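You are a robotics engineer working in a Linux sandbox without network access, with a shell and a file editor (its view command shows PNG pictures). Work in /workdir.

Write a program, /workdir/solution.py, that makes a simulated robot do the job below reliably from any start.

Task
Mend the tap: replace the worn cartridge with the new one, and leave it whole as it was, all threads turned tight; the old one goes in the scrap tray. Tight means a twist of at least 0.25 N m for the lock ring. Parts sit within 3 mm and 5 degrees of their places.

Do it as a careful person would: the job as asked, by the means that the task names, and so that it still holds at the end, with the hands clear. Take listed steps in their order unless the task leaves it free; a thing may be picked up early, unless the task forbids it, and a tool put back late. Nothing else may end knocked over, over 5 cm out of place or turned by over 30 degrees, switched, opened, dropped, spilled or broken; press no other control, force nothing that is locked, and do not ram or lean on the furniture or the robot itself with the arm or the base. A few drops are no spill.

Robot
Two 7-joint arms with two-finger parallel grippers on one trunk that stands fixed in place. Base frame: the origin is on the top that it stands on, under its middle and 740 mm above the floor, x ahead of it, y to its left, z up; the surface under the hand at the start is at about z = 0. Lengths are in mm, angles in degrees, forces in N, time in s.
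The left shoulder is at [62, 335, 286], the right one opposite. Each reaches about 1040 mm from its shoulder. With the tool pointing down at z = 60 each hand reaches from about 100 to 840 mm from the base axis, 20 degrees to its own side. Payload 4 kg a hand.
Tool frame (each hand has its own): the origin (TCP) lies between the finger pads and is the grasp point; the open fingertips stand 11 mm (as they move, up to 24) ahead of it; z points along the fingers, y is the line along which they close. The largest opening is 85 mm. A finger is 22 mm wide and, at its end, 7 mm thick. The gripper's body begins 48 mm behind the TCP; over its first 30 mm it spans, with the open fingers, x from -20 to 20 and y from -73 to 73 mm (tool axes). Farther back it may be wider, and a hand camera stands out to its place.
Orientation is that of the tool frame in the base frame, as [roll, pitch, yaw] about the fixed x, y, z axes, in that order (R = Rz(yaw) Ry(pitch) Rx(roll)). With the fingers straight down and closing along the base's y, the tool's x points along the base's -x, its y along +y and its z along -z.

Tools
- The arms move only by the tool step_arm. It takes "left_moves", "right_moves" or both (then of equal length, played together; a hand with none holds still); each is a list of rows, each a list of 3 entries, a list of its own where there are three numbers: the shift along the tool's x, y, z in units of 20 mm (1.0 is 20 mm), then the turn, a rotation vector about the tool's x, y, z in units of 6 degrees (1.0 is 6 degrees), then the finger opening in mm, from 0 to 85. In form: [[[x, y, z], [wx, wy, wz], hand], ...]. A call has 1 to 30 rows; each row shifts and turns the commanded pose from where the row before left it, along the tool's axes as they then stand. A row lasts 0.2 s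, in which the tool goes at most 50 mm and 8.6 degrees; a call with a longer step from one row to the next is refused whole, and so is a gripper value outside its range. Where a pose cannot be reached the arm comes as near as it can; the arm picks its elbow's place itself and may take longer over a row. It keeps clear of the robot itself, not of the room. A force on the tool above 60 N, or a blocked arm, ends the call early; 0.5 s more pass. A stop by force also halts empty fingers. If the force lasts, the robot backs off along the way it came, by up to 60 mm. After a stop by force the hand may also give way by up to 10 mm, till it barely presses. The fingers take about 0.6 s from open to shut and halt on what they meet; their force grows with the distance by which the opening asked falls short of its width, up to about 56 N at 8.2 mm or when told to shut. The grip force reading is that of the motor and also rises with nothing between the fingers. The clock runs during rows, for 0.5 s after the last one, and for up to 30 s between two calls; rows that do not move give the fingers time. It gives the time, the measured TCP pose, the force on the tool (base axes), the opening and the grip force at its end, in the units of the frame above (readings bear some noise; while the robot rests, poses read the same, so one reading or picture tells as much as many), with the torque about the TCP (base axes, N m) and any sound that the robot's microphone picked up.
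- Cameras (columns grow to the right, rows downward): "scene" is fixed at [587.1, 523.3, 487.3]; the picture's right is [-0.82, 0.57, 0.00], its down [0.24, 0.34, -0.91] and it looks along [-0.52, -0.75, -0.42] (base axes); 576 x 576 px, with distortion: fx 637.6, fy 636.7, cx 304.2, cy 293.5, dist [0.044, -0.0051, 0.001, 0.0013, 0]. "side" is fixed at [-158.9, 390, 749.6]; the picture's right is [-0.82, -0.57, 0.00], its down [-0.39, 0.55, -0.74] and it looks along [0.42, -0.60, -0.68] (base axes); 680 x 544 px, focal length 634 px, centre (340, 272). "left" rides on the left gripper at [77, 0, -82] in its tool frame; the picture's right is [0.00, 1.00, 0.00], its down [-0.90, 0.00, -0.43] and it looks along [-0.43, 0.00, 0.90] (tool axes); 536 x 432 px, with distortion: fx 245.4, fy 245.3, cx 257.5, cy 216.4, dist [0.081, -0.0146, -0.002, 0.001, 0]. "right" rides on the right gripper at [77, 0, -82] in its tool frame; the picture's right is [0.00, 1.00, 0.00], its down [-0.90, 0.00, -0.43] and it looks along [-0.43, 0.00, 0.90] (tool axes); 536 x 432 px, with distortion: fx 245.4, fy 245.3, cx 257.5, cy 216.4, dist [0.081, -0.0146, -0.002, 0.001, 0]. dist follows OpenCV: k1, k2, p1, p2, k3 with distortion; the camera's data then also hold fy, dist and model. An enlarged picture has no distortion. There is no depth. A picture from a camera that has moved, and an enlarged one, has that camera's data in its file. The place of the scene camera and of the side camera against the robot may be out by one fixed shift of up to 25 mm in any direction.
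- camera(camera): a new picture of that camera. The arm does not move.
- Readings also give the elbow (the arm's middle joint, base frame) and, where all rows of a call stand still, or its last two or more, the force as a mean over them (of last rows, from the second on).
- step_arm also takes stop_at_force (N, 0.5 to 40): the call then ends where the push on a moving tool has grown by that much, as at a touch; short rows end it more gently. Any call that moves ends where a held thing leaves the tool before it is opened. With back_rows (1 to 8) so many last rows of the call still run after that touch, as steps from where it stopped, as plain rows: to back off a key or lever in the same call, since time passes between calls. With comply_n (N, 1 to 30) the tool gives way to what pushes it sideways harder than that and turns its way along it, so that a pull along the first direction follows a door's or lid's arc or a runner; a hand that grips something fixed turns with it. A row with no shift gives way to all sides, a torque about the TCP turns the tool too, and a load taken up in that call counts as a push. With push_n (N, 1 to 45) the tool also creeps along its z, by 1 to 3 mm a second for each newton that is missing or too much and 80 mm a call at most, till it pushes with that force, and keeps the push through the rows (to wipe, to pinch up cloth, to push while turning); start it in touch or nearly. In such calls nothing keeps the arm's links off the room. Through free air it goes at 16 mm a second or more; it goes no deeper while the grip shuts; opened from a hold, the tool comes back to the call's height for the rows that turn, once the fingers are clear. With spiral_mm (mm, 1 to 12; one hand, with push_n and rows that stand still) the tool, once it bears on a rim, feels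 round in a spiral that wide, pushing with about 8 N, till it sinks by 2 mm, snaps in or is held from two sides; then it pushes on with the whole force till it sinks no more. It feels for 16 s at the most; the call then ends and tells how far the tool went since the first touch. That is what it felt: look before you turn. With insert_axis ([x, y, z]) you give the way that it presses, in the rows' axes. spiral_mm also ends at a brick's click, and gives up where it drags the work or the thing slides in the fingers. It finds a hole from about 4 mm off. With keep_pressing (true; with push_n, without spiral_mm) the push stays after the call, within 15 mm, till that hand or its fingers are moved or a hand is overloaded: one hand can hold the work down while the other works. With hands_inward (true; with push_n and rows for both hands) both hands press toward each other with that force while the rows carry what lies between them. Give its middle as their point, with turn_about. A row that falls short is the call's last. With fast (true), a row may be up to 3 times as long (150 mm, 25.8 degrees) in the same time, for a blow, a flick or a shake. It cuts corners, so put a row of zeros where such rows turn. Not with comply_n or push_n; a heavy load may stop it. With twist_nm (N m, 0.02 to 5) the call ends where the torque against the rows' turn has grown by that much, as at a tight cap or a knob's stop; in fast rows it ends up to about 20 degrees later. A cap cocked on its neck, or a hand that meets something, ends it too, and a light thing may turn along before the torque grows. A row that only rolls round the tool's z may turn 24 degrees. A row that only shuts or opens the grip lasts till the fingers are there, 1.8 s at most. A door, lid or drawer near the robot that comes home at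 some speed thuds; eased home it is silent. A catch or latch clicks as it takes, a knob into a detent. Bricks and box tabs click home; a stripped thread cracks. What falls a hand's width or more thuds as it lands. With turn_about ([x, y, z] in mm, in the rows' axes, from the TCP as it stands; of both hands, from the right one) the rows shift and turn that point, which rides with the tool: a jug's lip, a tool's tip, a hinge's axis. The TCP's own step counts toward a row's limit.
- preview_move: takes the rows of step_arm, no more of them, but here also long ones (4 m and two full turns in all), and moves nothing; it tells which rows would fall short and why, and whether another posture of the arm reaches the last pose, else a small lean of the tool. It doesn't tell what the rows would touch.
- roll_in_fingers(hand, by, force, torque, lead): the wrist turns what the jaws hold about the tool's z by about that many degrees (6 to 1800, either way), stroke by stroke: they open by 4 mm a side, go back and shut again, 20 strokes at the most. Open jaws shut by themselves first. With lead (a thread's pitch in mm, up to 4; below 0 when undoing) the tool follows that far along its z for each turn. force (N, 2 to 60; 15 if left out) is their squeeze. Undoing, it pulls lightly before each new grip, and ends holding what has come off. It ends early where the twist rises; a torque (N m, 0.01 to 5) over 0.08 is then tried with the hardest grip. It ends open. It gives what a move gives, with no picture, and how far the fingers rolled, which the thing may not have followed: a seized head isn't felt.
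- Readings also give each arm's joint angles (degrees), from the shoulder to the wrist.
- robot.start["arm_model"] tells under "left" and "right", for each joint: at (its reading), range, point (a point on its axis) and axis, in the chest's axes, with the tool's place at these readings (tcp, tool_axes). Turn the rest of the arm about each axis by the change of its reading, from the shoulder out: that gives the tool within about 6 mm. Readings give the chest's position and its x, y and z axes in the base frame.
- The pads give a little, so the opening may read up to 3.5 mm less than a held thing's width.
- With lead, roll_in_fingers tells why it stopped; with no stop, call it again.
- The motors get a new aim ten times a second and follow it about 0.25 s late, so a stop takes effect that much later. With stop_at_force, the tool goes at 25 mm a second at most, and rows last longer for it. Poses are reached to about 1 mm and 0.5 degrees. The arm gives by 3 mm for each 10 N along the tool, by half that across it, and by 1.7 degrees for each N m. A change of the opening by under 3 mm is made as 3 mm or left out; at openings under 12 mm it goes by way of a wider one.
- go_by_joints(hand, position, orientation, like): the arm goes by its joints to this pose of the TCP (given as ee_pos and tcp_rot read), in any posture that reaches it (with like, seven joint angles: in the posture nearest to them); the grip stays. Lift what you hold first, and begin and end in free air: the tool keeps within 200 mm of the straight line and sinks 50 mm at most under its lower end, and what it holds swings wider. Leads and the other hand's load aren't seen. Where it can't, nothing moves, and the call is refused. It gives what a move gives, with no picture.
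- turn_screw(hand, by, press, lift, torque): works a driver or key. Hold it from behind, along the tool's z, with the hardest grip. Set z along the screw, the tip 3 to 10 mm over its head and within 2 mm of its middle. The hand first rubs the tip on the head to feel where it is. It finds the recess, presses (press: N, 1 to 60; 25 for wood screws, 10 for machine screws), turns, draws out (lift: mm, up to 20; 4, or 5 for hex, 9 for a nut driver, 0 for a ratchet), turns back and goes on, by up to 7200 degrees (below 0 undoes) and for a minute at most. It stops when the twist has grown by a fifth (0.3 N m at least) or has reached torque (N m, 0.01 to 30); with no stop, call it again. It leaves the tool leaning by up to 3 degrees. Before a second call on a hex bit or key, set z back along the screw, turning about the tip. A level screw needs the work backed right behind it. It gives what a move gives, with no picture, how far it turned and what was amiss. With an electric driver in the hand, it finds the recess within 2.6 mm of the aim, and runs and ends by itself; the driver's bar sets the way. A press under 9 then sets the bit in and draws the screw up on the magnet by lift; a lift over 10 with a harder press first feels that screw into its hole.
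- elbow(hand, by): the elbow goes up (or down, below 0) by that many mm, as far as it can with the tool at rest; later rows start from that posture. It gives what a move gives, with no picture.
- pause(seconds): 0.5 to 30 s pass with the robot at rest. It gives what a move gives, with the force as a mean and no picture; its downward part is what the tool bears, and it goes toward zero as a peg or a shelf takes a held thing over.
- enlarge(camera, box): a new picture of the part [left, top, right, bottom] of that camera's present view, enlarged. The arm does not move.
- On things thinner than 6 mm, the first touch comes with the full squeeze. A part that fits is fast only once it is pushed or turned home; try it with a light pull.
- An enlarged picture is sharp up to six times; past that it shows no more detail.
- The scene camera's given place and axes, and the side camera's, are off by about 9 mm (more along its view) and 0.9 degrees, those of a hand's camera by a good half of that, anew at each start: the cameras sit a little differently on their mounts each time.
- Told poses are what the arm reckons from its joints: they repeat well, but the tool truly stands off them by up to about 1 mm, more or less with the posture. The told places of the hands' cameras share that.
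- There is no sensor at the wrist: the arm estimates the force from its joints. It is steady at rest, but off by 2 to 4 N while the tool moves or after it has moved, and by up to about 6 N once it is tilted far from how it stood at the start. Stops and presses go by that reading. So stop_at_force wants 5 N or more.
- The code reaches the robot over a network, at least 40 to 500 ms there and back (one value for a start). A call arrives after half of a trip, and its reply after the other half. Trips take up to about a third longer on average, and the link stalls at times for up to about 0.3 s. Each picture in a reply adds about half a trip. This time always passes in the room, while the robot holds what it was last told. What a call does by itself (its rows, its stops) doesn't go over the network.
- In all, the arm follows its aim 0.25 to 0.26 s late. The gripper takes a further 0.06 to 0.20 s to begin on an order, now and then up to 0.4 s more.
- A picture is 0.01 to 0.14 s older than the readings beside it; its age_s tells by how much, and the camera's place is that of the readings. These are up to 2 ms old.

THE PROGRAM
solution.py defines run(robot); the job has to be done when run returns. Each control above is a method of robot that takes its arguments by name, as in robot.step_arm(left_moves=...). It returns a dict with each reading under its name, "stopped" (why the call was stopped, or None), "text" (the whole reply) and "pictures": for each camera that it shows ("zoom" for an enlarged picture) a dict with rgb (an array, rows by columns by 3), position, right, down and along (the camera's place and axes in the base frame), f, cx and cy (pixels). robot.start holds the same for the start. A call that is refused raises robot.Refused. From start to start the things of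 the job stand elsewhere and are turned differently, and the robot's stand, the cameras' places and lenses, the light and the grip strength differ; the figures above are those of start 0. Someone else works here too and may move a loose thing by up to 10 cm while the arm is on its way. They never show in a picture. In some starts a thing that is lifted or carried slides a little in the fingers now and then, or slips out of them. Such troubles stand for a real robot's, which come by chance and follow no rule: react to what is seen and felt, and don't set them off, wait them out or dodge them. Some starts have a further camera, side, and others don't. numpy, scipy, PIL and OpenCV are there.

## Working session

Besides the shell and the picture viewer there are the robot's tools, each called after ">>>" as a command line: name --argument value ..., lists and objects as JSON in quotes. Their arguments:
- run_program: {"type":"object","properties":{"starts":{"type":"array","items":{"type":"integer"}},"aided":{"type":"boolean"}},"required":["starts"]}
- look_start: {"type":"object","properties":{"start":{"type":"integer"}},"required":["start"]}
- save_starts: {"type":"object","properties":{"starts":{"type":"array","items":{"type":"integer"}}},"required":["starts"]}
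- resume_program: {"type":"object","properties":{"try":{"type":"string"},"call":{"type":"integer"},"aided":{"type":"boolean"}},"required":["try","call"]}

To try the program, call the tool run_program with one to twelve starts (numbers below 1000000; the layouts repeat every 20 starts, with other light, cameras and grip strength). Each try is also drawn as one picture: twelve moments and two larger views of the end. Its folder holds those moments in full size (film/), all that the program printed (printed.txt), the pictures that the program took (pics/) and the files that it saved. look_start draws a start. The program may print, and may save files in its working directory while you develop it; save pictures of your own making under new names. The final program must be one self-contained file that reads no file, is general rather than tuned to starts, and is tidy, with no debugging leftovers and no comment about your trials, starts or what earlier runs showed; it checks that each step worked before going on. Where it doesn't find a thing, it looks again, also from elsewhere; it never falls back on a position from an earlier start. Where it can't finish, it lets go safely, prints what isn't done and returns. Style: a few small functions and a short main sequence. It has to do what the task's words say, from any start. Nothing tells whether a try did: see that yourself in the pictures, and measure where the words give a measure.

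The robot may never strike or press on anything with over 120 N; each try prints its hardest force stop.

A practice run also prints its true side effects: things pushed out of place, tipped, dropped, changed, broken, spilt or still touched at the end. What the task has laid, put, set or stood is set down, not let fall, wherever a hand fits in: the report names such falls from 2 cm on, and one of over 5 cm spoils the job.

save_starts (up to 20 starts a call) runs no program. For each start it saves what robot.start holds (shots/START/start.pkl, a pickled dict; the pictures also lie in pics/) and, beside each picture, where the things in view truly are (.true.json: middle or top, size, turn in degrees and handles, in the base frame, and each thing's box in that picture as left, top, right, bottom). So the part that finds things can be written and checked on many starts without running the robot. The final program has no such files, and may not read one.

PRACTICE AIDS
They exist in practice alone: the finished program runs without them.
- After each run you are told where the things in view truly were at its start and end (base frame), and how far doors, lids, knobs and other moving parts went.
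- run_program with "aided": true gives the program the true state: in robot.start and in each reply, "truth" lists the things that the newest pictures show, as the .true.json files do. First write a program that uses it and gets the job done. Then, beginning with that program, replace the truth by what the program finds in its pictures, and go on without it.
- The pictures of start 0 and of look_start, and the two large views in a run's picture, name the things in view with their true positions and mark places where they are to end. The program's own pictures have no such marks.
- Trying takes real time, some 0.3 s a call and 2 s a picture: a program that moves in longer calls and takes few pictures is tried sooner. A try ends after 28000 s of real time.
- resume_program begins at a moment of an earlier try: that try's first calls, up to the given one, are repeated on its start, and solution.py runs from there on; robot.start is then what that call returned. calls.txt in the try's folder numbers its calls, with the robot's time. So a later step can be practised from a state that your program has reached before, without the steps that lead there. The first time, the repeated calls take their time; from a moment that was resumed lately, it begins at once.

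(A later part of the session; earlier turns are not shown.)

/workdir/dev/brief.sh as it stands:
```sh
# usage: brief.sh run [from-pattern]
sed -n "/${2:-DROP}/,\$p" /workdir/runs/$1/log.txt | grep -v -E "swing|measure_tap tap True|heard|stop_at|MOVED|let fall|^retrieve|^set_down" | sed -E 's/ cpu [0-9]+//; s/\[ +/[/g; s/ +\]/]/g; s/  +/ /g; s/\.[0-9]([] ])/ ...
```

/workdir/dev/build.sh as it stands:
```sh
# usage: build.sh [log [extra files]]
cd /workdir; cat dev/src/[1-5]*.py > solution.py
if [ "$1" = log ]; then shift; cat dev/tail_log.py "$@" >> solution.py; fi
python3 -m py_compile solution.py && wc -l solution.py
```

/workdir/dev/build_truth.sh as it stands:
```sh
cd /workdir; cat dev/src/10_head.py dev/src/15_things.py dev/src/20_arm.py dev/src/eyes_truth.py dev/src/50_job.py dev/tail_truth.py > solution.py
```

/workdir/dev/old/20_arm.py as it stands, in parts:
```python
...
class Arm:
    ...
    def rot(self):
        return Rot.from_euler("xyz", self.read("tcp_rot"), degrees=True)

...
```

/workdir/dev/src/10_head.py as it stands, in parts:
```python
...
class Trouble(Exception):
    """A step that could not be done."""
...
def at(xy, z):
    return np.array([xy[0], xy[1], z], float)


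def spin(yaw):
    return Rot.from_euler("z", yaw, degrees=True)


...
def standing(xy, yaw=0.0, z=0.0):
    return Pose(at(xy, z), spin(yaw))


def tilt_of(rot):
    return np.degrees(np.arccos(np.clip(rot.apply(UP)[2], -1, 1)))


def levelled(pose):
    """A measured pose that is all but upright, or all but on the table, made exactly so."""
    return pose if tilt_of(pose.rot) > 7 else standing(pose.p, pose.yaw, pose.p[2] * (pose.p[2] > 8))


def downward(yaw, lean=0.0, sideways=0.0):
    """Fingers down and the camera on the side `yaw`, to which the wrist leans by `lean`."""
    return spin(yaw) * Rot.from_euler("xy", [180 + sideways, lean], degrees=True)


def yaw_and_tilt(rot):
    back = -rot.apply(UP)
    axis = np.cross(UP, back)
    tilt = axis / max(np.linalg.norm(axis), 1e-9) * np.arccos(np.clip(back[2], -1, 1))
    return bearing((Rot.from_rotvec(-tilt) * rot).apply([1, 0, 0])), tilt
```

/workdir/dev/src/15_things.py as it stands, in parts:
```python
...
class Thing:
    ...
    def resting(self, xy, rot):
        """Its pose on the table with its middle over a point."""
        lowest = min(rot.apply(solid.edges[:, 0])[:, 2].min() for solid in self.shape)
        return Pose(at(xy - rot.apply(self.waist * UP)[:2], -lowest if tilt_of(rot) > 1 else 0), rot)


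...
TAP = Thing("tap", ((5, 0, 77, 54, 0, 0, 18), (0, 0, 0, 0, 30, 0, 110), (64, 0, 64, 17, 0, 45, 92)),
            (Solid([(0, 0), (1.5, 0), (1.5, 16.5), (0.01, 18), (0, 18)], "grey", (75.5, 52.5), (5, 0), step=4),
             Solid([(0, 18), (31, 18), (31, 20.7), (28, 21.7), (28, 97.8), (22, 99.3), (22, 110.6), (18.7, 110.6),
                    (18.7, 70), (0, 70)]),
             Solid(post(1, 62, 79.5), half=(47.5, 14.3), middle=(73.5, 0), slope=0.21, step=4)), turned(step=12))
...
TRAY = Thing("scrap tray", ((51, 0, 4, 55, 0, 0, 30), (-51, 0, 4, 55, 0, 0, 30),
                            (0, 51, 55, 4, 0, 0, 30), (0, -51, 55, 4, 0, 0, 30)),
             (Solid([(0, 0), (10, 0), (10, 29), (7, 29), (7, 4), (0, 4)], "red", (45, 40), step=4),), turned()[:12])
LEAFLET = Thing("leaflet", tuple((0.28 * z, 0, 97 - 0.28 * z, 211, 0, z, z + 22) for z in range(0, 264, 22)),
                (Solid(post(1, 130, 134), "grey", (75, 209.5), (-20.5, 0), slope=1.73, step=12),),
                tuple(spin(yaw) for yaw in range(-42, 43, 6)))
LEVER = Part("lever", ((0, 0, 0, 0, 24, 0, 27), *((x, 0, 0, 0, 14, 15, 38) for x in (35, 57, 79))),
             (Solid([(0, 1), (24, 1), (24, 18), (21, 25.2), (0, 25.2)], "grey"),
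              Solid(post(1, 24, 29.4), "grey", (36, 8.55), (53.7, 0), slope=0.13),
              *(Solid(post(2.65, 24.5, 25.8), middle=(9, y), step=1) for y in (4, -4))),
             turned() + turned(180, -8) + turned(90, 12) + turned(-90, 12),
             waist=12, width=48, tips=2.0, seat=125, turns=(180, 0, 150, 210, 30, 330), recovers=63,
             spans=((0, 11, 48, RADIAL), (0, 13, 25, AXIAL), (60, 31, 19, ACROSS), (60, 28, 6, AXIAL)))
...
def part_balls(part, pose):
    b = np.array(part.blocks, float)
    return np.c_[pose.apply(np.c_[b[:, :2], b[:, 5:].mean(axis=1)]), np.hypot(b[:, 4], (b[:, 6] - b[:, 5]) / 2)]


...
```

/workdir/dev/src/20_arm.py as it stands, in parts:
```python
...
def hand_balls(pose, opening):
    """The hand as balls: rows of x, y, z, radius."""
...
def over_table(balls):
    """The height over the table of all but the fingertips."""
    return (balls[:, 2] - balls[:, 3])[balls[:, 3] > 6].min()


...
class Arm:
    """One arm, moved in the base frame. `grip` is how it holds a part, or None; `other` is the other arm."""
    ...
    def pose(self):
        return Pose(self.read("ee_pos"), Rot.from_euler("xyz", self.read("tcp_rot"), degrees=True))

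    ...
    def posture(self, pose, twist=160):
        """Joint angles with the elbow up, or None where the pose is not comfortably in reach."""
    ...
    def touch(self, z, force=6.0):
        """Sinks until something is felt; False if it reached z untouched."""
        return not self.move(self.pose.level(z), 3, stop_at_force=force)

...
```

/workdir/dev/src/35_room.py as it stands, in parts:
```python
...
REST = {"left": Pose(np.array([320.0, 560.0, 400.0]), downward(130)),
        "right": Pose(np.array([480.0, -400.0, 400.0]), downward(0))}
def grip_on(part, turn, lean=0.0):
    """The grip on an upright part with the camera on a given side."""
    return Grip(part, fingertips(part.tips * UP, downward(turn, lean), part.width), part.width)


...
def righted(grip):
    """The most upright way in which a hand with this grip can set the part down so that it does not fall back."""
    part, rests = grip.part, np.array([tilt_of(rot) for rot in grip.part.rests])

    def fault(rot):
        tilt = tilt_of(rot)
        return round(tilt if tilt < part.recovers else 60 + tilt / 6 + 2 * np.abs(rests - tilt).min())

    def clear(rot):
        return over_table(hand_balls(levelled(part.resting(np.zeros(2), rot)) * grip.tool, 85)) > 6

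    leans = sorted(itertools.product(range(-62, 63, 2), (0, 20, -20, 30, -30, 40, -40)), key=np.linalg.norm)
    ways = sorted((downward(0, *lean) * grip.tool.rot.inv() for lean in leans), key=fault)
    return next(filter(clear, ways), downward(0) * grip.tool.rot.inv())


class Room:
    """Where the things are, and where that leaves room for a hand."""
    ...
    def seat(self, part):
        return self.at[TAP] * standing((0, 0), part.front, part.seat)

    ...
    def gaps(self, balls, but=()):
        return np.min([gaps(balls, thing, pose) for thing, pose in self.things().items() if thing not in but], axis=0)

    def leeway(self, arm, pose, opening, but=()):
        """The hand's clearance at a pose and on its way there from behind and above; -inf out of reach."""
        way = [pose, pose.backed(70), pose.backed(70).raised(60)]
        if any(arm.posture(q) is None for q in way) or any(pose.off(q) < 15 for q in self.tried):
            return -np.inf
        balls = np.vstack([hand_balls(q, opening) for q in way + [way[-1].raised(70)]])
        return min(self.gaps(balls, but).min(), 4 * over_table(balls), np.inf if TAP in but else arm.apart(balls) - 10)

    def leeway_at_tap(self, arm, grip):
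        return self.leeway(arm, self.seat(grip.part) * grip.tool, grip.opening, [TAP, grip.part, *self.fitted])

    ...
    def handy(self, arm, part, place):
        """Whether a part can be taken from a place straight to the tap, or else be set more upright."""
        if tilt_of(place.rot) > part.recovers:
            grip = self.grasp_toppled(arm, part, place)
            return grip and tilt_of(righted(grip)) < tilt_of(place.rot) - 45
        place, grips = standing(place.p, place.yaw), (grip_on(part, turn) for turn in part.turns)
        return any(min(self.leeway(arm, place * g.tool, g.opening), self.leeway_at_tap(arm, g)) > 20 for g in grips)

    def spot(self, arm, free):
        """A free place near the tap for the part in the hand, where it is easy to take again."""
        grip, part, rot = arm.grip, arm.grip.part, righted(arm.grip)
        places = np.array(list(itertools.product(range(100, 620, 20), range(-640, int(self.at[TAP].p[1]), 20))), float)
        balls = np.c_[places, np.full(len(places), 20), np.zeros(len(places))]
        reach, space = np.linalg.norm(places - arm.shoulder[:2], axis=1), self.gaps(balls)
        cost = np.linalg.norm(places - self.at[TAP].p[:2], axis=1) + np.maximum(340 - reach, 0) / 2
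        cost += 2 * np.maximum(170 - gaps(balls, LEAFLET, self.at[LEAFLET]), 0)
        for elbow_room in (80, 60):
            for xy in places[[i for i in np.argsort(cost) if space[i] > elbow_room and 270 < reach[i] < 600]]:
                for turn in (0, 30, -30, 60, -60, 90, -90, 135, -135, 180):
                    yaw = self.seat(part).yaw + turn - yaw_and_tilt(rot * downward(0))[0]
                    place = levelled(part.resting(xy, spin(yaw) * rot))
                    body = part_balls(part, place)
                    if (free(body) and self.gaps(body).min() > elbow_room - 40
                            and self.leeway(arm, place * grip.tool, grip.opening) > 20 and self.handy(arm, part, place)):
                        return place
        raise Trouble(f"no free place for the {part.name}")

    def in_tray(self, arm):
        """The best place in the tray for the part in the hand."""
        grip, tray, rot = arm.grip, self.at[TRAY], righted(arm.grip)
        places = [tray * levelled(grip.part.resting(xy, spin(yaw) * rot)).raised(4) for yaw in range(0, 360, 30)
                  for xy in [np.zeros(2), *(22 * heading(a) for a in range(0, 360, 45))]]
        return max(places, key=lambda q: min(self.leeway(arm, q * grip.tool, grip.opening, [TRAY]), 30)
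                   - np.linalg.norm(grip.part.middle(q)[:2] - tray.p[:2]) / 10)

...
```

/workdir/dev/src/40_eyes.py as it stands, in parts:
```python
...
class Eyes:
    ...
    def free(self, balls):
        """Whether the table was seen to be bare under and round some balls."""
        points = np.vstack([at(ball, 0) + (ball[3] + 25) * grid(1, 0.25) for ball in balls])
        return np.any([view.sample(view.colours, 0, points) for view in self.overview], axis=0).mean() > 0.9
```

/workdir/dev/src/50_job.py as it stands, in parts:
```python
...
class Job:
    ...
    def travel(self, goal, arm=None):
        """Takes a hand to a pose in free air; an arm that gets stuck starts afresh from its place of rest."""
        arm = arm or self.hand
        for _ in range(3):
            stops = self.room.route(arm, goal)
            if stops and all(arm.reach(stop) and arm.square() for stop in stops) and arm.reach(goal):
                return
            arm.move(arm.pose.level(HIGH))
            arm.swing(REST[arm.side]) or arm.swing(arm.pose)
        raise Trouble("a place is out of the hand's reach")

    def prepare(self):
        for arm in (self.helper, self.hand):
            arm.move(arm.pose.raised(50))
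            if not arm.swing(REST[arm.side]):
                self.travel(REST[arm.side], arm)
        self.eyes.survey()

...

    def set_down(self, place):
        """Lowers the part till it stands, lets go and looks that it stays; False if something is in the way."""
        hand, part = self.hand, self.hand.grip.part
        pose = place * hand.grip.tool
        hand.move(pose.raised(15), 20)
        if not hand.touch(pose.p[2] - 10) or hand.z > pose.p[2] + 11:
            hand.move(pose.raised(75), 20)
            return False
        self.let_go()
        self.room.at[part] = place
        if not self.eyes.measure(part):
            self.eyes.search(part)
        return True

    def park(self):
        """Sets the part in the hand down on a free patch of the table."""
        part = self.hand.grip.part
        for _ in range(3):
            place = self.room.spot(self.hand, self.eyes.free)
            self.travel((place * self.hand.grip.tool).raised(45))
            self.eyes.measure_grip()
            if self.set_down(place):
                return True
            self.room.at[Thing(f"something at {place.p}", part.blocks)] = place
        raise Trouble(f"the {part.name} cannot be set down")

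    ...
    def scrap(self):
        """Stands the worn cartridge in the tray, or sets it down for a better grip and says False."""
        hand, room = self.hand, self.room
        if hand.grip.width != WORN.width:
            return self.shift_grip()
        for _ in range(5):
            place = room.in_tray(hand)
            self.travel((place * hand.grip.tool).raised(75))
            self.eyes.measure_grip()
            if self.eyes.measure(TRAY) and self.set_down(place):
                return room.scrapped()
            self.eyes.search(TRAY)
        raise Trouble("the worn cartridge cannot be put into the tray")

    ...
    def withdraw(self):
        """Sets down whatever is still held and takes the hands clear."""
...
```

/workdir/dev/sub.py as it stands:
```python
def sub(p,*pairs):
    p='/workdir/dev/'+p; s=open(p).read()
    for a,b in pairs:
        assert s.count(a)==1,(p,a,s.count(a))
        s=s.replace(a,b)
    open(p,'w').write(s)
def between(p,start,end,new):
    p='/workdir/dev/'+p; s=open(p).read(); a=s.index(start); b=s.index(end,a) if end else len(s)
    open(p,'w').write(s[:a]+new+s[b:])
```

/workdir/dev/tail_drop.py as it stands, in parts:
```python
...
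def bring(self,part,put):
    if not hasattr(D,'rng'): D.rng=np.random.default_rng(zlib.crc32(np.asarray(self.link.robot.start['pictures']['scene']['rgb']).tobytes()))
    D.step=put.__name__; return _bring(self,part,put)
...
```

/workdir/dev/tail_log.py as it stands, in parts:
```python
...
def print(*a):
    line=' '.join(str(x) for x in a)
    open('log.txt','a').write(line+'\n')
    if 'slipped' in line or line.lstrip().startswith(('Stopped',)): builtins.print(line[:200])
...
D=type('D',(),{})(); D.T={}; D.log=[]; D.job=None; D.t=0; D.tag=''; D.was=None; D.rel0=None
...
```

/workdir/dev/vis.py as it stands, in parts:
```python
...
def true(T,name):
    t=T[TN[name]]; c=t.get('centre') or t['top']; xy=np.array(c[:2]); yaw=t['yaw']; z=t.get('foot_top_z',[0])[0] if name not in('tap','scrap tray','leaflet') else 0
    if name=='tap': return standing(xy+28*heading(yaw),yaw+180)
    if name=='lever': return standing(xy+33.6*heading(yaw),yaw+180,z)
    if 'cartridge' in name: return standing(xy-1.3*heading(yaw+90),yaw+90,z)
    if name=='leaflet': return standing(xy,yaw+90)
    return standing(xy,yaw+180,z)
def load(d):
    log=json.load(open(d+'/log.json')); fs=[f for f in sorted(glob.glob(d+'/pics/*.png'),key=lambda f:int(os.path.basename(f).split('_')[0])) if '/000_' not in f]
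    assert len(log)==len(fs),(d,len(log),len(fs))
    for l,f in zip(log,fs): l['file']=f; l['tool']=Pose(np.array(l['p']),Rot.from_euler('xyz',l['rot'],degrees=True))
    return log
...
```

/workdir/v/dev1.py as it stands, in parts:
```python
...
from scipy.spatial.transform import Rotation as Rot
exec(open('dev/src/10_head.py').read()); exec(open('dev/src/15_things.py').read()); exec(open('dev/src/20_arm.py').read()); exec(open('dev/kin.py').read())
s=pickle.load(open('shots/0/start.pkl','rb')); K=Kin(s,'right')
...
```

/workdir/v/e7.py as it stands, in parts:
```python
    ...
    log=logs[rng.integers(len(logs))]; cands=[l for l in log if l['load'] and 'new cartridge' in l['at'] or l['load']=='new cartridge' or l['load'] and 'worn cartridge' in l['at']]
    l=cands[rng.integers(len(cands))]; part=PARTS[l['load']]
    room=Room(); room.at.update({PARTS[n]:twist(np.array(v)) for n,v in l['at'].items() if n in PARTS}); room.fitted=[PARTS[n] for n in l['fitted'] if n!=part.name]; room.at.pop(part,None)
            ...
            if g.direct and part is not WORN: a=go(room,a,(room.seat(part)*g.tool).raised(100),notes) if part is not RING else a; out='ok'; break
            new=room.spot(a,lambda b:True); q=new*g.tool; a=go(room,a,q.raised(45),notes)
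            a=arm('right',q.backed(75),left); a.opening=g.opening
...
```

View /workdir/v/t.png

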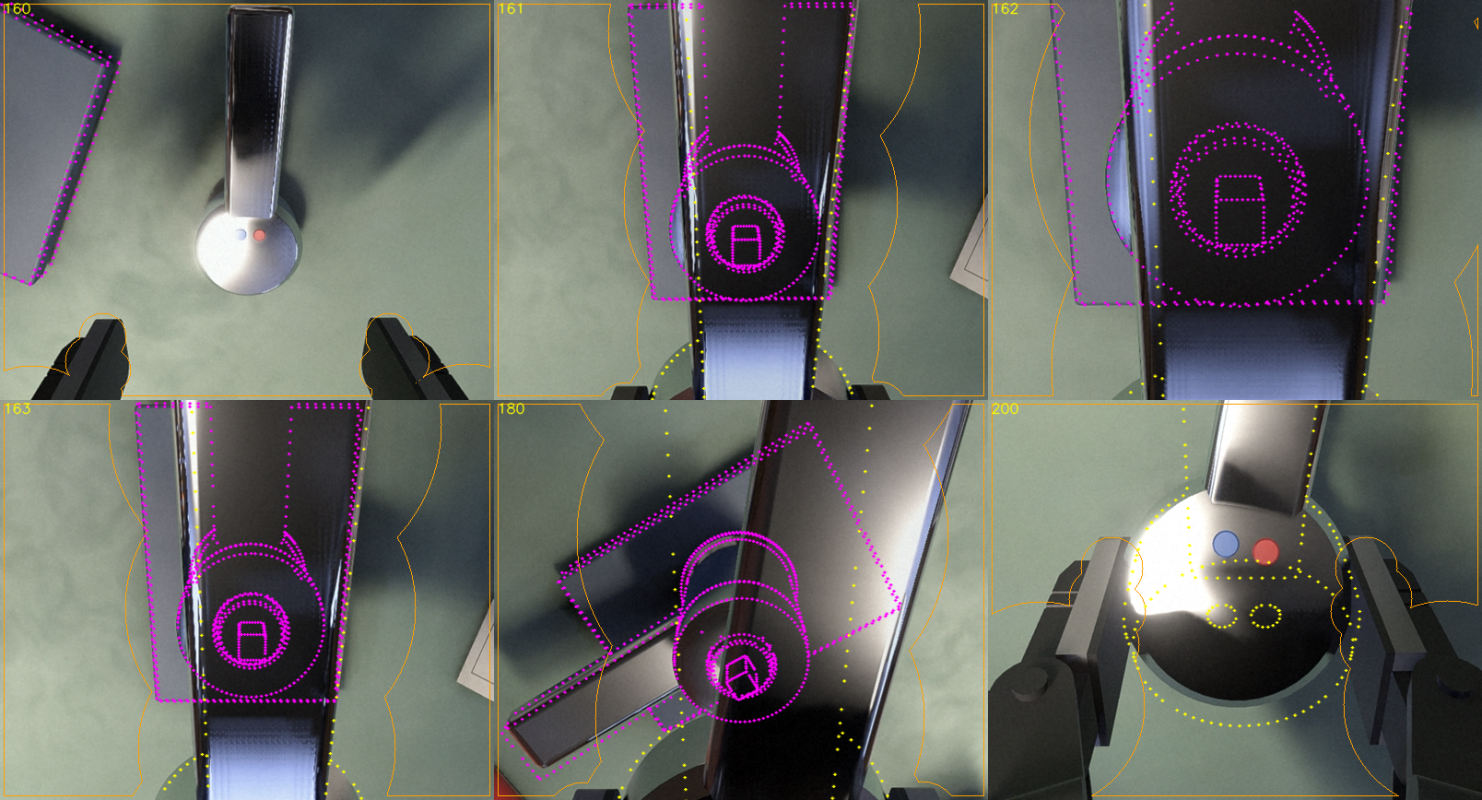

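```bash
cd /workdir; export OMP_NUM_THREADS=1 OPENBLAS_NUM_THREADS=1; cat > v/e8.py <<'E'
import sys; sys.path.insert(0,'/workdir/dev')
from vis import *
class L: reading={}
def arm(side,pose,other=None,grip=None):
    a=Arm(L,side); a.other=other; a.grip=grip
    j=a.posture(pose,180) or [0]*7
    L.reading.update({f'{side}_ee_pos':pose.p,f'{side}_tcp_rot':pose.rot.as_euler('xyz',degrees=True),f'{side}_joint angles':j,f'{side}_opening':85,f'{side}_elbow':a.shoulder+[0,0,400]}); return a
left=arm('left',REST['left']); a=arm('right',REST['right'],left)
seen=set()
for r in sorted(glob.glob('/workdir/runs/02[1358]_*')):
    try: log=json.load(open(r+'/log.json'))
    except: continue
    T={}
    for l in log[:14]: T.update(l['truth'])
    if 'tap body' not in T or 'leaflet' not in T: continue
    n=int(r.split('start')[1])%20
    if n in seen: continue
    seen.add(n); room=Room(); room.at[TAP]=true(T,'tap'); room.at[LEAFLET]=true(T,'leaflet'); room.at[TRAY]=standing(room.at[TAP].p[:2]+[-20,245],90)
    print(n,room.at[TAP].p.round(),round(room.at[TAP].yaw),[ (t,round(max(room.leeway_at_tap(a,grip_on(LEVER,t)),-99))) for t in (180,150,210,240,120,0)])
E
python3 v/e8.py; grep -h "grasp lever" runs/025*/log.txt runs/024*/log.txt | cut -c1-60 | sort | uniq -c
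```

```text
0 [ 240. -100.    0.] 90 [(180, 128), (150, -99), (210, 145), (240, 166), (120, 134), (0, 128)]
1 [290.  50.   0.] 90 [(180, 124), (150, -99), (210, 128), (240, 131), (120, 137), (0, 124)]
2 [190. -50.   0.] 90 [(180, 68), (150, -99), (210, 78), (240, 97), (120, 81), (0, 68)]
3 [290.  50.   0.] 90 [(180, 127), (150, -99), (210, 134), (240, 127), (120, 133), (0, 127)]
4 [290. -51.   0.] 90 [(180, 157), (150, -99), (210, 167), (240, 166), (120, 172), (0, 157)]
5 [ 239. -152.    0.] 90 [(180, 120), (150, -99), (210, 131), (240, 131), (120, -99), (0, 146)]
6 [290.   0.   0.] 90 [(180, 155), (150, -99), (210, 158), (240, 166), (120, 164), (0, 155)]
7 [ 290. -153.    0.] 90 [(180, 161), (150, 144), (210, 167), (240, 171), (120, -99), (0, 165)]
8 [ 239. -152.    0.] 90 [(180, 115), (150, -99), (210, 119), (240, 124), (120, -99), (0, 115)]
10 [ 239. -102.    0.] 90 [(180, 128), (150, -99), (210, 146), (240, 166), (120, 133), (0, 128)]
12 [ 190. -100.    0.] 90 [(180, 92), (150, -99), (210, 108), (240, 126), (120, 90), (0, 92)]
15 [240.  49.   0.] 90 [(180, 87), (150, -99), (210, 90), (240, 95), (120, 100), (0, 87)]
9 [290. -50.   0.] 90 [(180, 136), (150, -99), (210, 140), (240, 143), (120, 148), (0, 136)]
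11 [240.  -2.   0.] 90 [(180, 108), (150, -99), (210, 114), (240, 131), (120, 130), (0, 108)]
13 [288.  48.   0.] 90 [(180, 137), (150, -99), (210, 144), (240, 138), (120, 144), (0, 137)]
14 [290.   0.   0.] 90 [(180, 155), (150, -99), (210, 161), (240, 178), (120, 164), (0, 155)]
16 [240.   0.   0.] 90 [(180, 108), (150, -99), (210, 114), (240, 130), (120, 130), (0, 108)]
17 [290. -50.   0.] 90 [(180, 157), (150, -99), (210, 167), (240, 181), (120, 174), (0, 157)]
18 [190. -52.   0.] 90 [(180, 69), (150, -99), (210, 79), (240, 98), (120, 81), (0, 69)]
19 [ 190. -150.    0.] 90 [(180, 87), (150, -99), (210, 103), (240, 98), (120, 78), (0, 121)]
     15    grasp lever width 48 turn 180 lean 0 world lean 0 direct 
```

```bash
cd /workdir; export OMP_NUM_THREADS=1 OPENBLAS_NUM_THREADS=1; cat > /tmp/ed.py <<'E'
import sys; sys.path.insert(0,'/workdir/dev')
from sub import *
sub('src/15_things.py',('turns=(180, 0, 150, 210, 30, 330)','turns=(180, 210, 150)'))
sub('src/35_room.py',
('''    def clear(rot):
        return over_table(hand_balls(levelled(part.resting(np.zeros(2), rot)) * grip.tool, 85)) > 6
''','''    def gentle(rot):
        place = levelled(part.resting(np.zeros(2), rot))
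        fall = (part_balls(part, place) - part_balls(part, standing((0, 0))))[:, 2].max()
        return fall < 22 and over_table(hand_balls(place * grip.tool, 85)) > 6
'''),('filter(clear, ways)','filter(gentle, ways)'))
sub('src/50_job.py',
('''    def set_down(self, place):
        """Lowers the part till it stands, lets go and looks that it stays; False if something is in the way."""''',
'''    def set_down(self, place, early):
        """Lowers the part till it stands, lets go and looks that it stays; False if it touches too `early`."""'''),
('if not hand.touch(pose.p[2] - 10) or hand.z > pose.p[2] + 11:','if not hand.touch(pose.p[2] - 30) or hand.z > pose.p[2] + early:'),
('''        for _ in range(3):
            place = self.room.spot''','''        for early in (11, 11, 20):
            place = self.room.spot'''),
('if self.set_down(place):','if self.set_down(place, early):'),
('''        for _ in range(5):
            place = room.in_tray''','''        for early in (11, 11, 11, 20, 20):
            place = room.in_tray'''),
('self.set_down(place):\n                return room.scrapped','self.set_down(place, early):\n                return room.scrapped'))
E
python3 /tmp/ed.py; sed -i 's/^    l=cands\[/    cands=[l for l in cands if l["load"]==os.environ.get("ONLY",l["load"])]\n    l=cands[/' v/e7.py; (ONLY=lever timeout 500 python3 v/e7.py 4 50 > v/a.txt 2>&1 &); timeout 500 python3 v/e7.py 5 60 > v/b.txt 2>&1; sleep 5; cat v/a.txt v/b.txt | wc -l; cat v/a.txt v/b.txt | grep -v "^ok"; head -30 v/a.txt
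```

```text
69
FAIL no grasp lever [142.  53.  28.] near (2, 'tap') 0s
ok lever [407.  15.  28.] near (3, 'leaflet') [t90 w25 l23 lw16] [t0 w48 l0 lw70] 1s
ok lever [ 392. -261.   12.] near (38, 'tap') [t0 w48 l0 lw23] 0s
ok lever [260.  35.  28.] near (1, 'tap') [t90 w6 l12 lw16] [t0 w48 l0 lw47] 1s
ok lever [333. -67.  12.] near (22, 'leaflet') [t0 w48 l0 lw3] 0s
ok lever [195.  61.  28.] near (15, 'tap') [t90 w25 l35 lw13] [t0 w48 l0 lw110] 1s
ok lever [120.  53.  12.] near (4, 'tap') [t0 w19 l0 lw9] [t0 w48 l0 lw53] 1s
ok lever [ 283. -319.   28.] near (136, 'leaflet') [t90 w25 l45 lw89] [t0 w48 l0 lw49] 1s
ok lever [  86. -136.   12.] near (26, 'tap') [t0 w48 l40 lw20] [t0 w48 l0 lw39] 0s
FAIL no grasp lever [142.  53.  28.] near (2, 'tap') 0s
```

```bash
cd /workdir; sleep 120; cat v/a.txt | tail -n +10 | head -30; grep -c . v/a.txt v/b.txt; grep -h t17 v/b.txt; pgrep -fa e7.py
```

```text
v/a.txt:9
v/b.txt:60
ok lever [372.  19.  16.] near (4, 'tap') [t172 w48 l19 lw13] [t90 w25 l21 lw49] [t0 w48 l0 lw54] 9s
ok lever [398. -65.  16.] near (25, 'new cartridge') [t172 w48 l19 lw11] [t90 w25 l16 lw45] [t0 w48 l0 lw37] 10s
6791 timeout 500 python3 v/e7.py 4 50
```

```bash
cd /workdir; pkill -f e7.py; export OMP_NUM_THREADS=1 OPENBLAS_NUM_THREADS=1; sed -i 's/^            new=room.spot(a,lambda b:True)/            if len(sys.argv)>3: r=righted(g); print(notes,"righted",r.as_euler("xyz",degrees=True),tilt_of(r),flush=True)\n            new=room.spot(a,lambda b:True)/' v/e7.py;  ONLY=lever timeout 40 python3 v/e7.py 4 50 10
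```

```text
['[t172 w48 l50 lw16]'] righted [-90.17  -4.91 -72.89] 90.17040562158226
```

```bash
cd /workdir; export OMP_NUM_THREADS=1 OPENBLAS_NUM_THREADS=1; cat > /tmp/ed.py <<'E'
import sys; sys.path.insert(0,'/workdir/dev')
from sub import *
sub('src/35_room.py',('tilt_of(righted(grip)) < tilt_of(place.rot) - 45','tilt_of(righted(grip)) < max(tilt_of(place.rot) - 45, part.recovers)'))
between('src/35_room.py','    def spot(self','    def in_tray','''    def spots(self, arm, free):
        """The places where the hand can set its part down on bare table, those near the tap first."""
        grip, part, rot = arm.grip, arm.grip.part, righted(arm.grip)
        points = np.array(list(itertools.product(range(100, 620, 20), range(-640, int(self.at[TAP].p[1]), 20))), float)
        balls = np.c_[points, np.full(len(points), 20), np.zeros(len(points))]
        reach, space = np.linalg.norm(points - arm.shoulder[:2], axis=1), self.gaps(balls)
        cost = np.linalg.norm(points - self.at[TAP].p[:2], axis=1) + np.maximum(340 - reach, 0) / 2
        cost += 2 * np.maximum(170 - gaps(balls, LEAFLET, self.at[LEAFLET]), 0) + 1000 * (space < 80)
        yaw = self.seat(part).yaw - yaw_and_tilt(rot * downward(0))[0]
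        for xy in points[[i for i in np.argsort(cost) if space[i] > 60 and 270 < reach[i] < 600]]:
            for turn in (0, 30, -30, 60, -60, 90, -90, 135, -135, 180):
                place = levelled(part.resting(xy, spin(yaw + turn) * rot))
                body = part_balls(part, place)
                if self.gaps(body).min() > 40 and free(body) and self.leeway(arm, place * grip.tool, grip.opening) > 20:
                    yield place

    def spot(self, arm, free):
        """A free place for the part in the hand, if possible one where it is easy to take again."""
        part, places = arm.grip.part, list(itertools.islice(self.spots(arm, free), 40))
        if not places:
            raise Trouble(f"no free place for the {part.name}")
        return next((place for place in places if self.handy(arm, part, place)), places[0])

''')
E
python3 /tmp/ed.py; (ONLY=lever timeout 500 python3 v/e7.py 4 50 > v/a.txt 2>&1 &); timeout 500 python3 v/e7.py 6 70 > v/b.txt 2>&1; while pgrep -f e7.py >/dev/null; do sleep 3; done; cat v/a.txt v/b.txt | wc -l; cat v/a.txt v/b.txt | grep -v "^ok"; grep t17 v/a.txt; cat v/a.txt v/b.txt | awk '{print $NF}' | sort -n | tail -5
```

```text
120
FAIL no grasp lever [142.  53.  28.] near (2, 'tap') 0s
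FAIL no grasp lever [130.  59.  28.] near (4, 'tap') 0s
ok lever [  80. -163.   16.] near (61, 'tap') [t172 w48 l50 lw16] [t90 w25 l7 lw60] [t0 w48 l0 lw53] 7s
ok lever [108. -87.  16.] near (2, 'trunk') [t172 w48 l4 lw6] [t172 w48 l37 lw16] [t90 w25 l21 lw143] [t0 w48 l0 lw38] 24s
ok lever [ 337. -320.   16.] near (19, 'tap') [t172 w48 l60 lw66] [t90 w25 l21 lw52] [t0 w48 l0 lw57] 12s
ok lever [ 160. -153.   16.] near (1, 'tap') [t172 w48 l60 lw20] [t172 w48 l44 lw18] [t90 w25 l21 lw143] [t0 w48 l0 lw21] 25s
ok lever [199. -55.  16.] near (12, 'tap') [t172 w48 l43 lw0] [t90 w25 l21 lw51] [t0 w48 l0 lw54] 7s
ok lever [  94. -132.   16.] near (31, 'trunk') [t172 w48 l27 lw23] [t90 w25 l21 lw115] [t0 w48 l0 lw110] 5s
ok lever [280. 106.  16.] near (1, 'tap') [t172 w19 l4 lw1] out42 [t172 w48 l48 lw19] [t90 w25 l21 lw46] [t0 w48 l0 lw26] 23s
ok lever [112. 127.  16.] near (8, 'trunk') [t172 w48 l43 lw25] [t90 w25 l21 lw45] [t0 w48 l0 lw39] 12s
ok lever [ 152. -129.   16.] near (62, 'tap') [t172 w48 l43 lw46] [t90 w25 l14 lw17] [t0 w48 l0 lw32] 6s
ok lever [272. -89.  16.] near (5, 'tap') [t172 w48 l37 lw8] [t90 w25 l21 lw66] [t0 w48 l0 lw38] 11s
ok lever [ 238. -338.   16.] near (55, 'new cartridge') [t172 w48 l43 lw50] [t90 w25 l21 lw52] [t0 w48 l0 lw57] 6s
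ok lever [ 435. -259.   16.] near (11, 'leaflet') [t172 w48 l45 lw33] [t90 w25 l9 lw44] [t0 w48 l0 lw41] 11s
15s
16s
23s
24s
25s
```

```bash
cd /workdir; for s in 2 7 13; do echo == $s; bash dev/brief.sh 028_start$s | grep -E "DROP|LANDED|grasp|False|inspect|!!" | grep -v "direct True" | sed -E 's/leads.*//; s/rel (tap )?\[[^]]*\]//' | cut -c1-120 | head -48; done
```

```text
== 2
 DROP lever from [335 -98 164 90] 
 LANDED lever [323.0, 78.0, 12]  yaw -82 tilt 174 
 inspect lever at [325 25 20] 0 176 [326 40 27 97 173] TRUE [323.0, 78.0, 12] -82 tilt 174 pic 22
 grasp lever width 48 turn -90 lean 147 world lean 33 direct False leeway 19 righted 90
 measure lever False 0 [314 -476 45 6 89] TRUE [357.0, -452.0, 19] -170 tilt 90 pic 26
 LANDED lever [357.0, -452.0, 19]  yaw -170 tilt 90 
 inspect lever at [325 -465 20] 0.85 280 [326 -476 23 11 90] TRUE [357.0, -452.0, 19] -170 tilt 90 pic 30
 DROP dome from [184 -172 155 90] 
 LANDED dome [169.0, -178.0, 12]  yaw -91 tilt 0 
 inspect dome at [185 -175 20] 0.92 216 [168 -179 1 -0 0] err [-0 -1 1 -89] pic 38
 DROP lock ring from [262 -209 166 90] 
 LANDED lock ring [272.0, -211.0, 19]  yaw -107 tilt 28 
 inspect lock ring at [255 -215 20] 0 107 [271 -212 9 -0 8] TRUE [272.0, -211.0, 19] -107 tilt 28 pic 48
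 grasp lock ring width 50 turn 30 lean 10 world lean 3 direct False leeway 10 righted 0
 measure lock ring False 0.38 [270 -212 9 -0 8] TRUE [272.0, -211.0, 19] -107 tilt 28 pic 50
 LANDED lock ring [272.0, -211.0, 19]  yaw -107 tilt 28 
 inspect lock ring at [255 -215 20] 0.95 204 [273 -211 12 70 26] TRUE [272.0, -211.0, 19] -107 tilt 28 pic 54
 grasp lock ring width 50 turn -45 lean 42 world lean 16 direct False leeway 13 righted 0
 DROP worn cartridge from [369 -144 166 -0] 
 LANDED worn cartridge [373.0, -144.0, 36]  yaw -90 tilt 0 
 inspect worn cartridge at [365 -145 20] 0.84 296 [369 -145 0 -1 0] err [-2 -1 0 -1] pic 65
 DROP lock ring from [356 -152 158 90] 
 LANDED lock ring [358.0, -153.0, 8]  yaw -93 tilt 0 
 inspect lock ring at [355 -155 20] 0.92 227 [356 -153 1 -1 1] err [-2 -0 1 -88] pic 79
 LANDED lock ring [309.0, -98.0, 8]  yaw -90 tilt 0 
 inspect lock ring at [315 -95 20] 0.91 223 [308 -99 1 -1 0] err [-1 -1 1 -91] pic 85
 measure dome False 0.38 [308 -198 0 180 0] err [-8 -0 0 -88] pic 91
 LANDED dome [317.0, -198.0, 12]  yaw 88 tilt 0 
 inspect dome at [315 -195 20] 0.92 215 [315 -199 0 -179 0] err [-1 -1 0 -87] pic 95
 DROP dome from [271 -80 189 89] 
 LANDED dome [271.0, -83.0, 12]  yaw 1 tilt 0 
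 inspect dome at [285 -95 20] 0.93 217 [270 -84 0 -0 0] err [-0 -1 0 178] pic 101
 !! 1468 [188 -54 172] ['stopped in row 3 (right hand): the held thing left the tool; the commanded pose is now the meas
 grasp lever width 25 turn -147 lean 90 world lean 41 direct False leeway 66 righted 51
 measure lever False 0.02 [315 -208 18 40 51] err [-8 1 18 6] pic 109
 LANDED lever [352.0, -192.0, 18]  yaw -146 tilt 0 
 inspect lever at [325 -205 20] 0.84 410 [322 -212 0 33 0] err [-1 -2 0 -0] pic 113
 LANDED lever [352.0, -192.0, 18]  yaw -146 tilt 0 
 inspect lever at [325 -205 20] 0.84 276 [322 -212 0 33 0] err [-1 -1 0 -0] pic 119
 DROP lever from [217 -230 150 89] 
 LANDED lever [239.0, -339.0, 12]  yaw 108 tilt 174 
 inspect lever at [245 -325 20] 0.88 210 [227 -306 26 -72 174] TRUE [239.0, -339.0, 12] 108 tilt 174 pic 125
 grasp lever width 48 turn 30 lean 112 world lean 63 direct False leeway 35 righted 62
 measure lever False 0.09 [310 -210 20 -111 62] err [20 14 20 19] pic 129
 LANDED lever [269.0, -251.0, 18]  yaw 50 tilt 0 
 inspect lever at [295 -225 20] 0.82 262 [289 -226 0 -129 0] err [-1 -1 0 0] pic 133
 LANDED lever [269.0, -251.0, 18]  yaw 50 tilt 0 
 inspect lever at [295 -225 20] 0.84 270 [288 -226 0 -130 2] err [-1 -1 0 -0] pic 138
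== 7
 DROP lever from [360 -176 158 90] 
 LANDED lever [426.0, -111.0, 12]  yaw -81 tilt 174 
 inspect lever at [425 -125 20] 0.79 169 [432 -145 27 98 170] TRUE [426.0, -111.0, 12] -81 tilt 174 pic 22
 grasp lever width 48 turn -105 lean 161 world lean 24 direct False leeway 11 righted 95
 measure lever False 0.14 [338 -337 60 24 94] err [-22 17 60 -59] pic 26
 LANDED lever [364.0, -322.0, 18]  yaw -96 tilt 0 
 inspect lever at [355 -335 20] 0.85 259 [361 -354 0 84 0] err [1 0 0 0] pic 30
 DROP dome from [400 -254 171 89] 
 LANDED dome [445.0, -237.0, 12]  yaw -58 tilt 180 
 inspect dome at [435 -235 20] 0.92 334 [445 -236 24 0 178] TRUE [445.0, -237.0, 12] -58 tilt 180 pic 37
 grasp dome width 56 turn 15 lean 154 world lean 27 direct False leeway 5 righted 91
 DROP lock ring from [318 -253 152 90] 
 LANDED lock ring [332.0, -259.0, 8]  yaw -88 tilt 0 
 inspect lock ring at [335 -255 20] 0.94 215 [333 -258 0 -0 0] err [1 0 0 -92] pic 47
 DROP worn cartridge from [346 -221 125 0] 
 LANDED worn cartridge [427.0, -220.0, 19]  yaw -88 tilt 90 
 inspect worn cartridge at [415 -215 20] 0.87 213 [392 -220 20 111 90] TRUE [427.0, -220.0, 19] -88 tilt 90 pic 57
 grasp worn cartridge width 36 turn 0 lean 98 world lean 8 direct False leeway 18 righted 90
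 LANDED worn cartridge [304.0, -559.0, 19]  yaw -89 tilt 90 
 inspect worn cartridge at [295 -555 20] 0.85 202 [269 -560 19 -34 89] TRUE [304.0, -559.0, 19] -89 tilt 90 pic 65
 grasp worn cartridge width 36 turn 180 lean 42 world lean 48 direct False leeway 17 righted 0
 LANDED worn cartridge [301.0, -559.0, 36]  yaw -59 tilt 0 
 inspect worn cartridge at [305 -555 20] 0.86 319 [301 -559 0 31 0] err [1 -0 0 0] pic 73
 DROP lock ring from [484 -230 175 90] 
 LANDED lock ring [476.0, -232.0, 23]  yaw 2 tilt 43 
 inspect lock ring at [465 -225 20] 0.86 243 [481 -230 17 -141 43] TRUE [476.0, -232.0, 23] 2 tilt 43 pic 87
 grasp lock ring width 50 turn 150 lean 21 world lean 22 direct False leeway -5 righted 1
 LANDED lock ring [420.0, -540.0, 8]  yaw -117 tilt 0 
 inspect lock ring at [415 -525 20] 0.92 226 [421 -539 0 90 0] err [1 0 0 27] pic 96
 grasp dome width 56 turn 180 lean 42 world lean 49 direct False leeway 36 righted 0
 LANDED dome [340.0, -458.0, 12]  yaw 138 tilt 0 
 inspect dome at [345 -455 20] 0.92 211 [341 -457 0 89 0] err [1 0 0 131] pic 108
 DROP dome from [431 -182 177 90] 
 LANDED dome [408.0, -183.0, 12]  yaw 134 tilt 0 
 inspect dome at [415 -185 20] 0.91 211 [409 -181 -0 0 0] err [1 1 -0 46] pic 114
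 !! 1562 [362 -359 162] ['stopped in row 4 (right hand): the held thing left the tool; the commanded pose is now the mea
 LANDED lever [477.0, -322.0, 12]  yaw -92 tilt 174 
 inspect lever at [465 -345 20] 0.81 177 [477 -357 26 88 171] TRUE [477.0, -322.0, 12] -92 tilt 174 pic 124
 grasp lever width 48 turn -135 lean 119 world lean 65 direct False leeway 12 righted 57
== 13
 DROP lever from [182 -70 152 89] 
 LANDED lever [224.0, -57.0, 12]  yaw -83 tilt 174 
 inspect lever at [125 -75 20] 0.33 -24 [116 -54 35 32 90] TRUE [224.0, -57.0, 12] -83 tilt 174 pic 22
 inspect lever at [245 -85 20] 0.72 142 [225 -93 26 95 173] TRUE [224.0, -57.0, 12] -83 tilt 174 pic 25
 grasp lever width 48 turn 150 lean 119 world lean 66 direct False leeway 16 righted 55
 measure lever False 0.12 [296 -146 57 -172 54] err [-3 -9 57 -7] pic 29
 LANDED lever [267.0, -146.0, 18]  yaw 15 tilt 0 
 inspect lever at [285 -145 20] 0.88 298 [297 -138 0 -165 0] err [-2 -1 0 -0] pic 33
 DROP dome from [376 -25 159 89] 
 LANDED dome [383.0, -34.0, 12]  yaw -91 tilt 0 
 inspect dome at [375 -35 20] 0.88 199 [381 -34 0 0 0] err [-1 -0 0 -88] pic 40
 DROP lock ring from [368 -81 187 89] 
 LANDED lock ring [366.0, -76.0, 8]  yaw 136 tilt 0 
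 inspect lock ring at [365 -75 20] 0.94 236 [364 -77 0 -1 1] err [-1 -1 0 43] pic 50
 DROP worn cartridge from [352 7 151 -0] 
 LANDED worn cartridge [383.0, 89.0, 18]  yaw 116 tilt 90 
 inspect worn cartridge at [385 85 20] 0.79 173 [349 71 17 109 89] TRUE [383.0, 89.0, 18] 116 tilt 90 pic 57
 grasp worn cartridge width 36 turn -15 lean 70 world lean 21 direct False leeway 2 righted 8
 measure worn cartridge False 0.38 [518 -228 1 89 8] err [-0 -1 1 -105] pic 61
 LANDED worn cartridge [517.0, -227.0, 36]  yaw 105 tilt 0 
 inspect worn cartridge at [545 -255 20] 0.82 284 [517 -226 0 -163 1] err [-1 0 0 1] pic 65
 LANDED worn cartridge [517.0, -227.0, 36]  yaw 105 tilt 0 
 inspect worn cartridge at [535 -245 20] 0.84 297 [516 -226 1 -163 0] err [-1 -0 1 1] pic 70
 measure new cartridge False 0.02 [166 -72 0 -143 0] err [48 -4 0 40] pic 76
 LANDED new cartridge [117.0, -68.0, 36]  yaw 86 tilt 0 
 inspect new cartridge at [125 -75 20] 0.72 221 [116 -69 0 177 0] err [-1 -0 0 1] pic 80
 DROP new cartridge from [425 -76 150 -0] 
 LANDED new cartridge [425.0, -78.0, 36]  yaw -87 tilt 0 
 inspect new cartridge at [425 -75 20] 0.82 287 [421 -79 -0 5 0] err [-1 -1 -0 2] pic 86
 DROP lock ring from [306 -114 151 89] 
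 LANDED lock ring [327.0, -46.0, 17]  yaw 115 tilt 156 
 inspect lock ring at [325 -55 20] 0.94 296 [325 -50 24 -0 158] TRUE [327.0, -46.0, 17] 115 tilt 156 pic 96
 grasp lock ring width 50 turn 90 lean 147 world lean 55 direct False leeway 11 righted 96
 measure lock ring False 0 [527 -218 26 171 96] TRUE [519.0, -215.0, 28] -27 tilt 104 pic 100
 !! 1317 [493 -283 187] ['right hand out of reach, approached as far as the arm can: row 4 (row 4: joint 6, 7 at its end
 !! 1317 [492 -284 188] ['right hand out of reach, approached as far as the arm can: row 1 (row 1: joint 6, 7 at its end
 LANDED lock ring [519.0, -215.0, 28]  yaw -27 tilt 104 
 inspect lock ring at [535 -205 20] 0.91 288 [528 -191 15 170 179] TRUE [519.0, -215.0, 28] -27 tilt 104 pic 104
 LANDED lock ring [519.0, -215.0, 28]  yaw -27 tilt 104 
 inspect lock ring at [545 -195 20] 0.94 306 [528 -191 15 168 179] TRUE [519.0, -215.0, 28] -27 tilt 104 pic 109
 grasp lock ring width 50 turn 120 lean 133 world lean 47 direct False leeway 29 righted 89
 LANDED lock ring [516.0, -222.0, 26]  yaw -165 tilt 90 
 inspect lock ring at [515 -225 20] 0.82 126 [515 -229 26 -164 90] TRUE [516.0, -222.0, 26] -165 tilt 90 pic 117
 grasp lock ring width 50 turn -90 lean 70 world lean 20 direct False leeway 20 righted 8
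 LANDED lock ring [521.0, -223.0, 8]  yaw -149 tilt 0 
 inspect lock ring at [515 -215 20] 0.92 236 [519 -222 1 -179 1] err [-2 0 1 149] pic 125
 DROP dome from [351 -2 171 89] 
 LANDED dome [387.0, -7.0, 12]  yaw -3 tilt 0 
```

```bash
cd /workdir; cat > dev/tail_lever.py <<'E'


def run(robot):
    job=Job(robot)
    try:
        job.prepare()
        for k in range(2):
            D.dropped.clear(); job.bring(LEVER, job.park); D.dropped[('lever','fit')]=k; job.bring(LEVER, job.fit)
    except Trouble as e: print('Stopped',e)
    job.withdraw()
E
bash dev/build.sh log dev/tail_drop.py dev/tail_lever.py
```

```text
1611 solution.py
```

>>> run_program --starts '[4,5,8,11,18]' --aided true

```text
start 4: the program ran to its end; ended at 1364 s after 744 calls; force stops 0; side effects: faucet lever was dropped, not set down; picture: runs/029_start4/film.png
truly, at the start (base frame, mm): new cartridge middle [386.0, -212.0, 36.0], turned 88.0 degrees; dome cover middle [290.0, -50.0, 110.0], turned -90.0 degrees; tap lever middle [290.0, -16.0, 144.0], turned -90.0 degrees; faucet scrap top [270.0, 195.0, 4.0], turned -90.0 degrees; leaflet middle [571.0, -15.0, 133.0], turned -102.0 degrees; tap body middle [290.0, -22.0, 55.0], turned -90.0 degrees; scrap tray middle [270.0, 195.0, 15.0], turned -90.0 degrees
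truly, at the end (base frame, mm): new cartridge middle [332.0, -236.0, 36.0], turned 75.0 degrees; dome cover middle [289.0, -51.0, 110.0], turned -90.0 degrees; tap lever middle [288.0, -18.0, 144.0], turned -89.0 degrees; worn cartridge middle [291.0, -51.0, 105.0], turned -90.0 degrees; faucet scrap top [270.0, 195.0, 4.0], turned -90.0 degrees; tap body middle [289.0, -23.0, 55.0], turned -90.0 degrees; leaflet middle [577.0, -15.0, 133.0], turned -101.0 degrees; scrap tray middle [270.0, 195.0, 15.0], turned -90.0 degrees

start 5: the program ran to its end; ended at 782 s after 393 calls; force stops 0; side effects: none; picture: runs/029_start5/film.png
truly, at the start (base frame, mm): new cartridge middle [250.0, -394.0, 36.0], turned -110.0 degrees; dome cover middle [240.0, -150.0, 110.0], turned -90.0 degrees; tap lever middle [240.0, -116.0, 144.0], turned -90.0 degrees; faucet scrap top [220.0, 95.0, 4.0], turned -90.0 degrees; leaflet middle [521.0, -97.0, 133.0], turned -96.0 degrees; small enamel tin middle [650.0, -670.0, 36.0], turned -77.0 degrees; tap body middle [240.0, -122.0, 55.0], turned -90.0 degrees
truly, at the end (base frame, mm): new cartridge middle [250.0, -394.0, 36.0], turned -110.0 degrees; dome cover middle [240.0, -150.0, 110.0], turned -90.0 degrees; tap lever middle [516.0, -428.0, 12.0], turned 178.0 degrees; worn cartridge middle [241.0, -150.0, 105.0], turned -90.0 degrees; faucet scrap top [220.0, 95.0, 4.0], turned -90.0 degrees; leaflet middle [521.0, -97.0, 133.0], turned -96.0 degrees; small enamel tin middle [650.0, -670.0, 36.0], turned -77.0 degrees
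the lever slipped out of the fingers
Stopped a place is out of the hand's reach

start 8: the program ran to its end; ended at 478 s after 238 calls; force stops 1, the hardest at 81 N; side effects: none; picture: runs/029_start8/film.png
truly, at the start (base frame, mm): new cartridge middle [256.0, -310.0, 36.0], turned -26.0 degrees; dome cover middle [240.0, -150.0, 110.0], turned -90.0 degrees; tap lever middle [240.0, -116.0, 144.0], turned -90.0 degrees; faucet scrap top [220.0, 95.0, 4.0], turned -90.0 degrees; leaflet middle [451.0, -51.0, 133.0], turned -90.0 degrees; tap body middle [240.0, -122.0, 55.0], turned -90.0 degrees
truly, at the end (base frame, mm): new cartridge middle [254.0, -313.0, 36.0], turned -26.0 degrees; dome cover middle [239.0, -150.0, 110.0], turned -90.0 degrees; tap lever middle [347.0, -114.0, 20.0], turned -84.0 degrees; worn cartridge middle [241.0, -150.0, 105.0], turned -90.0 degrees; faucet scrap top [220.0, 95.0, 4.0], turned -90.0 degrees; leaflet middle [452.0, -51.0, 133.0], turned -90.0 degrees; tap body middle [240.0, -122.0, 55.0], turned -90.0 degrees; scrap tray middle [220.0, 95.0, 15.0], turned -90.0 degrees
Stopped the lever cannot be picked up

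start 11: the program ran to its end; ended at 1048 s after 556 calls; force stops 0; side effects: faucet lever was dropped, not set down; picture: runs/029_start11/film.png
truly, at the start (base frame, mm): new cartridge middle [258.0, -208.0, 36.0], turned 86.0 degrees; dome cover middle [240.0, 0.0, 110.0], turned -90.0 degrees; tap lever middle [240.0, 34.0, 144.0], turned -90.0 degrees; faucet scrap top [220.0, 245.0, 4.0], turned -90.0 degrees; leaflet middle [508.0, -85.0, 133.0], turned -85.0 degrees; tap body middle [240.0, 28.0, 55.0], turned -90.0 degrees; scrap tray middle [220.0, 245.0, 15.0], turned -90.0 degrees
truly, at the end (base frame, mm): new cartridge middle [249.0, -222.0, 36.0], turned 101.0 degrees; dome cover middle [240.0, 0.0, 110.0], turned -90.0 degrees; tap lever middle [239.0, 34.0, 144.0], turned -88.0 degrees; worn cartridge middle [241.0, 0.0, 105.0], turned -90.0 degrees; faucet scrap top [220.0, 245.0, 4.0], turned -90.0 degrees; tap body middle [240.0, 28.0, 55.0], turned -90.0 degrees; leaflet middle [519.0, -82.0, 133.0], turned -83.0 degrees; scrap tray middle [220.0, 245.0, 15.0], turned -90.0 degrees
the lever slipped out of the fingers

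start 18: the program ran to its end; ended at 2241 s after 1016 calls; force stops 0; side effects: faucet lever was dropped, not set down; picture: runs/029_start18/film.png
truly, at the start (base frame, mm): new cartridge middle [234.0, -319.0, 36.0], turned 14.0 degrees; dome cover middle [190.0, -50.0, 110.0], turned -90.0 degrees; tap lever middle [190.0, -16.0, 144.0], turned -90.0 degrees; faucet scrap top [170.0, 195.0, 4.0], turned -90.0 degrees; leaflet middle [480.0, -25.0, 133.0], turned -83.0 degrees; small enamel tin middle [600.0, -570.0, 36.0], turned -77.0 degrees
truly, at the end (base frame, mm): new cartridge middle [252.0, -340.0, 36.0], turned 7.0 degrees; lock ring middle [190.0, -52.0, 107.0], turned -90.0 degrees; dome cover middle [190.0, -52.0, 110.0], turned -90.0 degrees; tap lever middle [189.0, -18.0, 144.0], turned -89.0 degrees; worn cartridge middle [191.0, -52.0, 105.0], turned -90.0 degrees; faucet scrap top [170.0, 195.0, 4.0], turned -90.0 degrees; tap body middle [190.0, -24.0, 55.0], turned -90.0 degrees; leaflet middle [480.0, -25.0, 133.0], turned -83.0 degrees; scrap tray middle [170.0, 195.0, 15.0], turned -90.0 degrees
```

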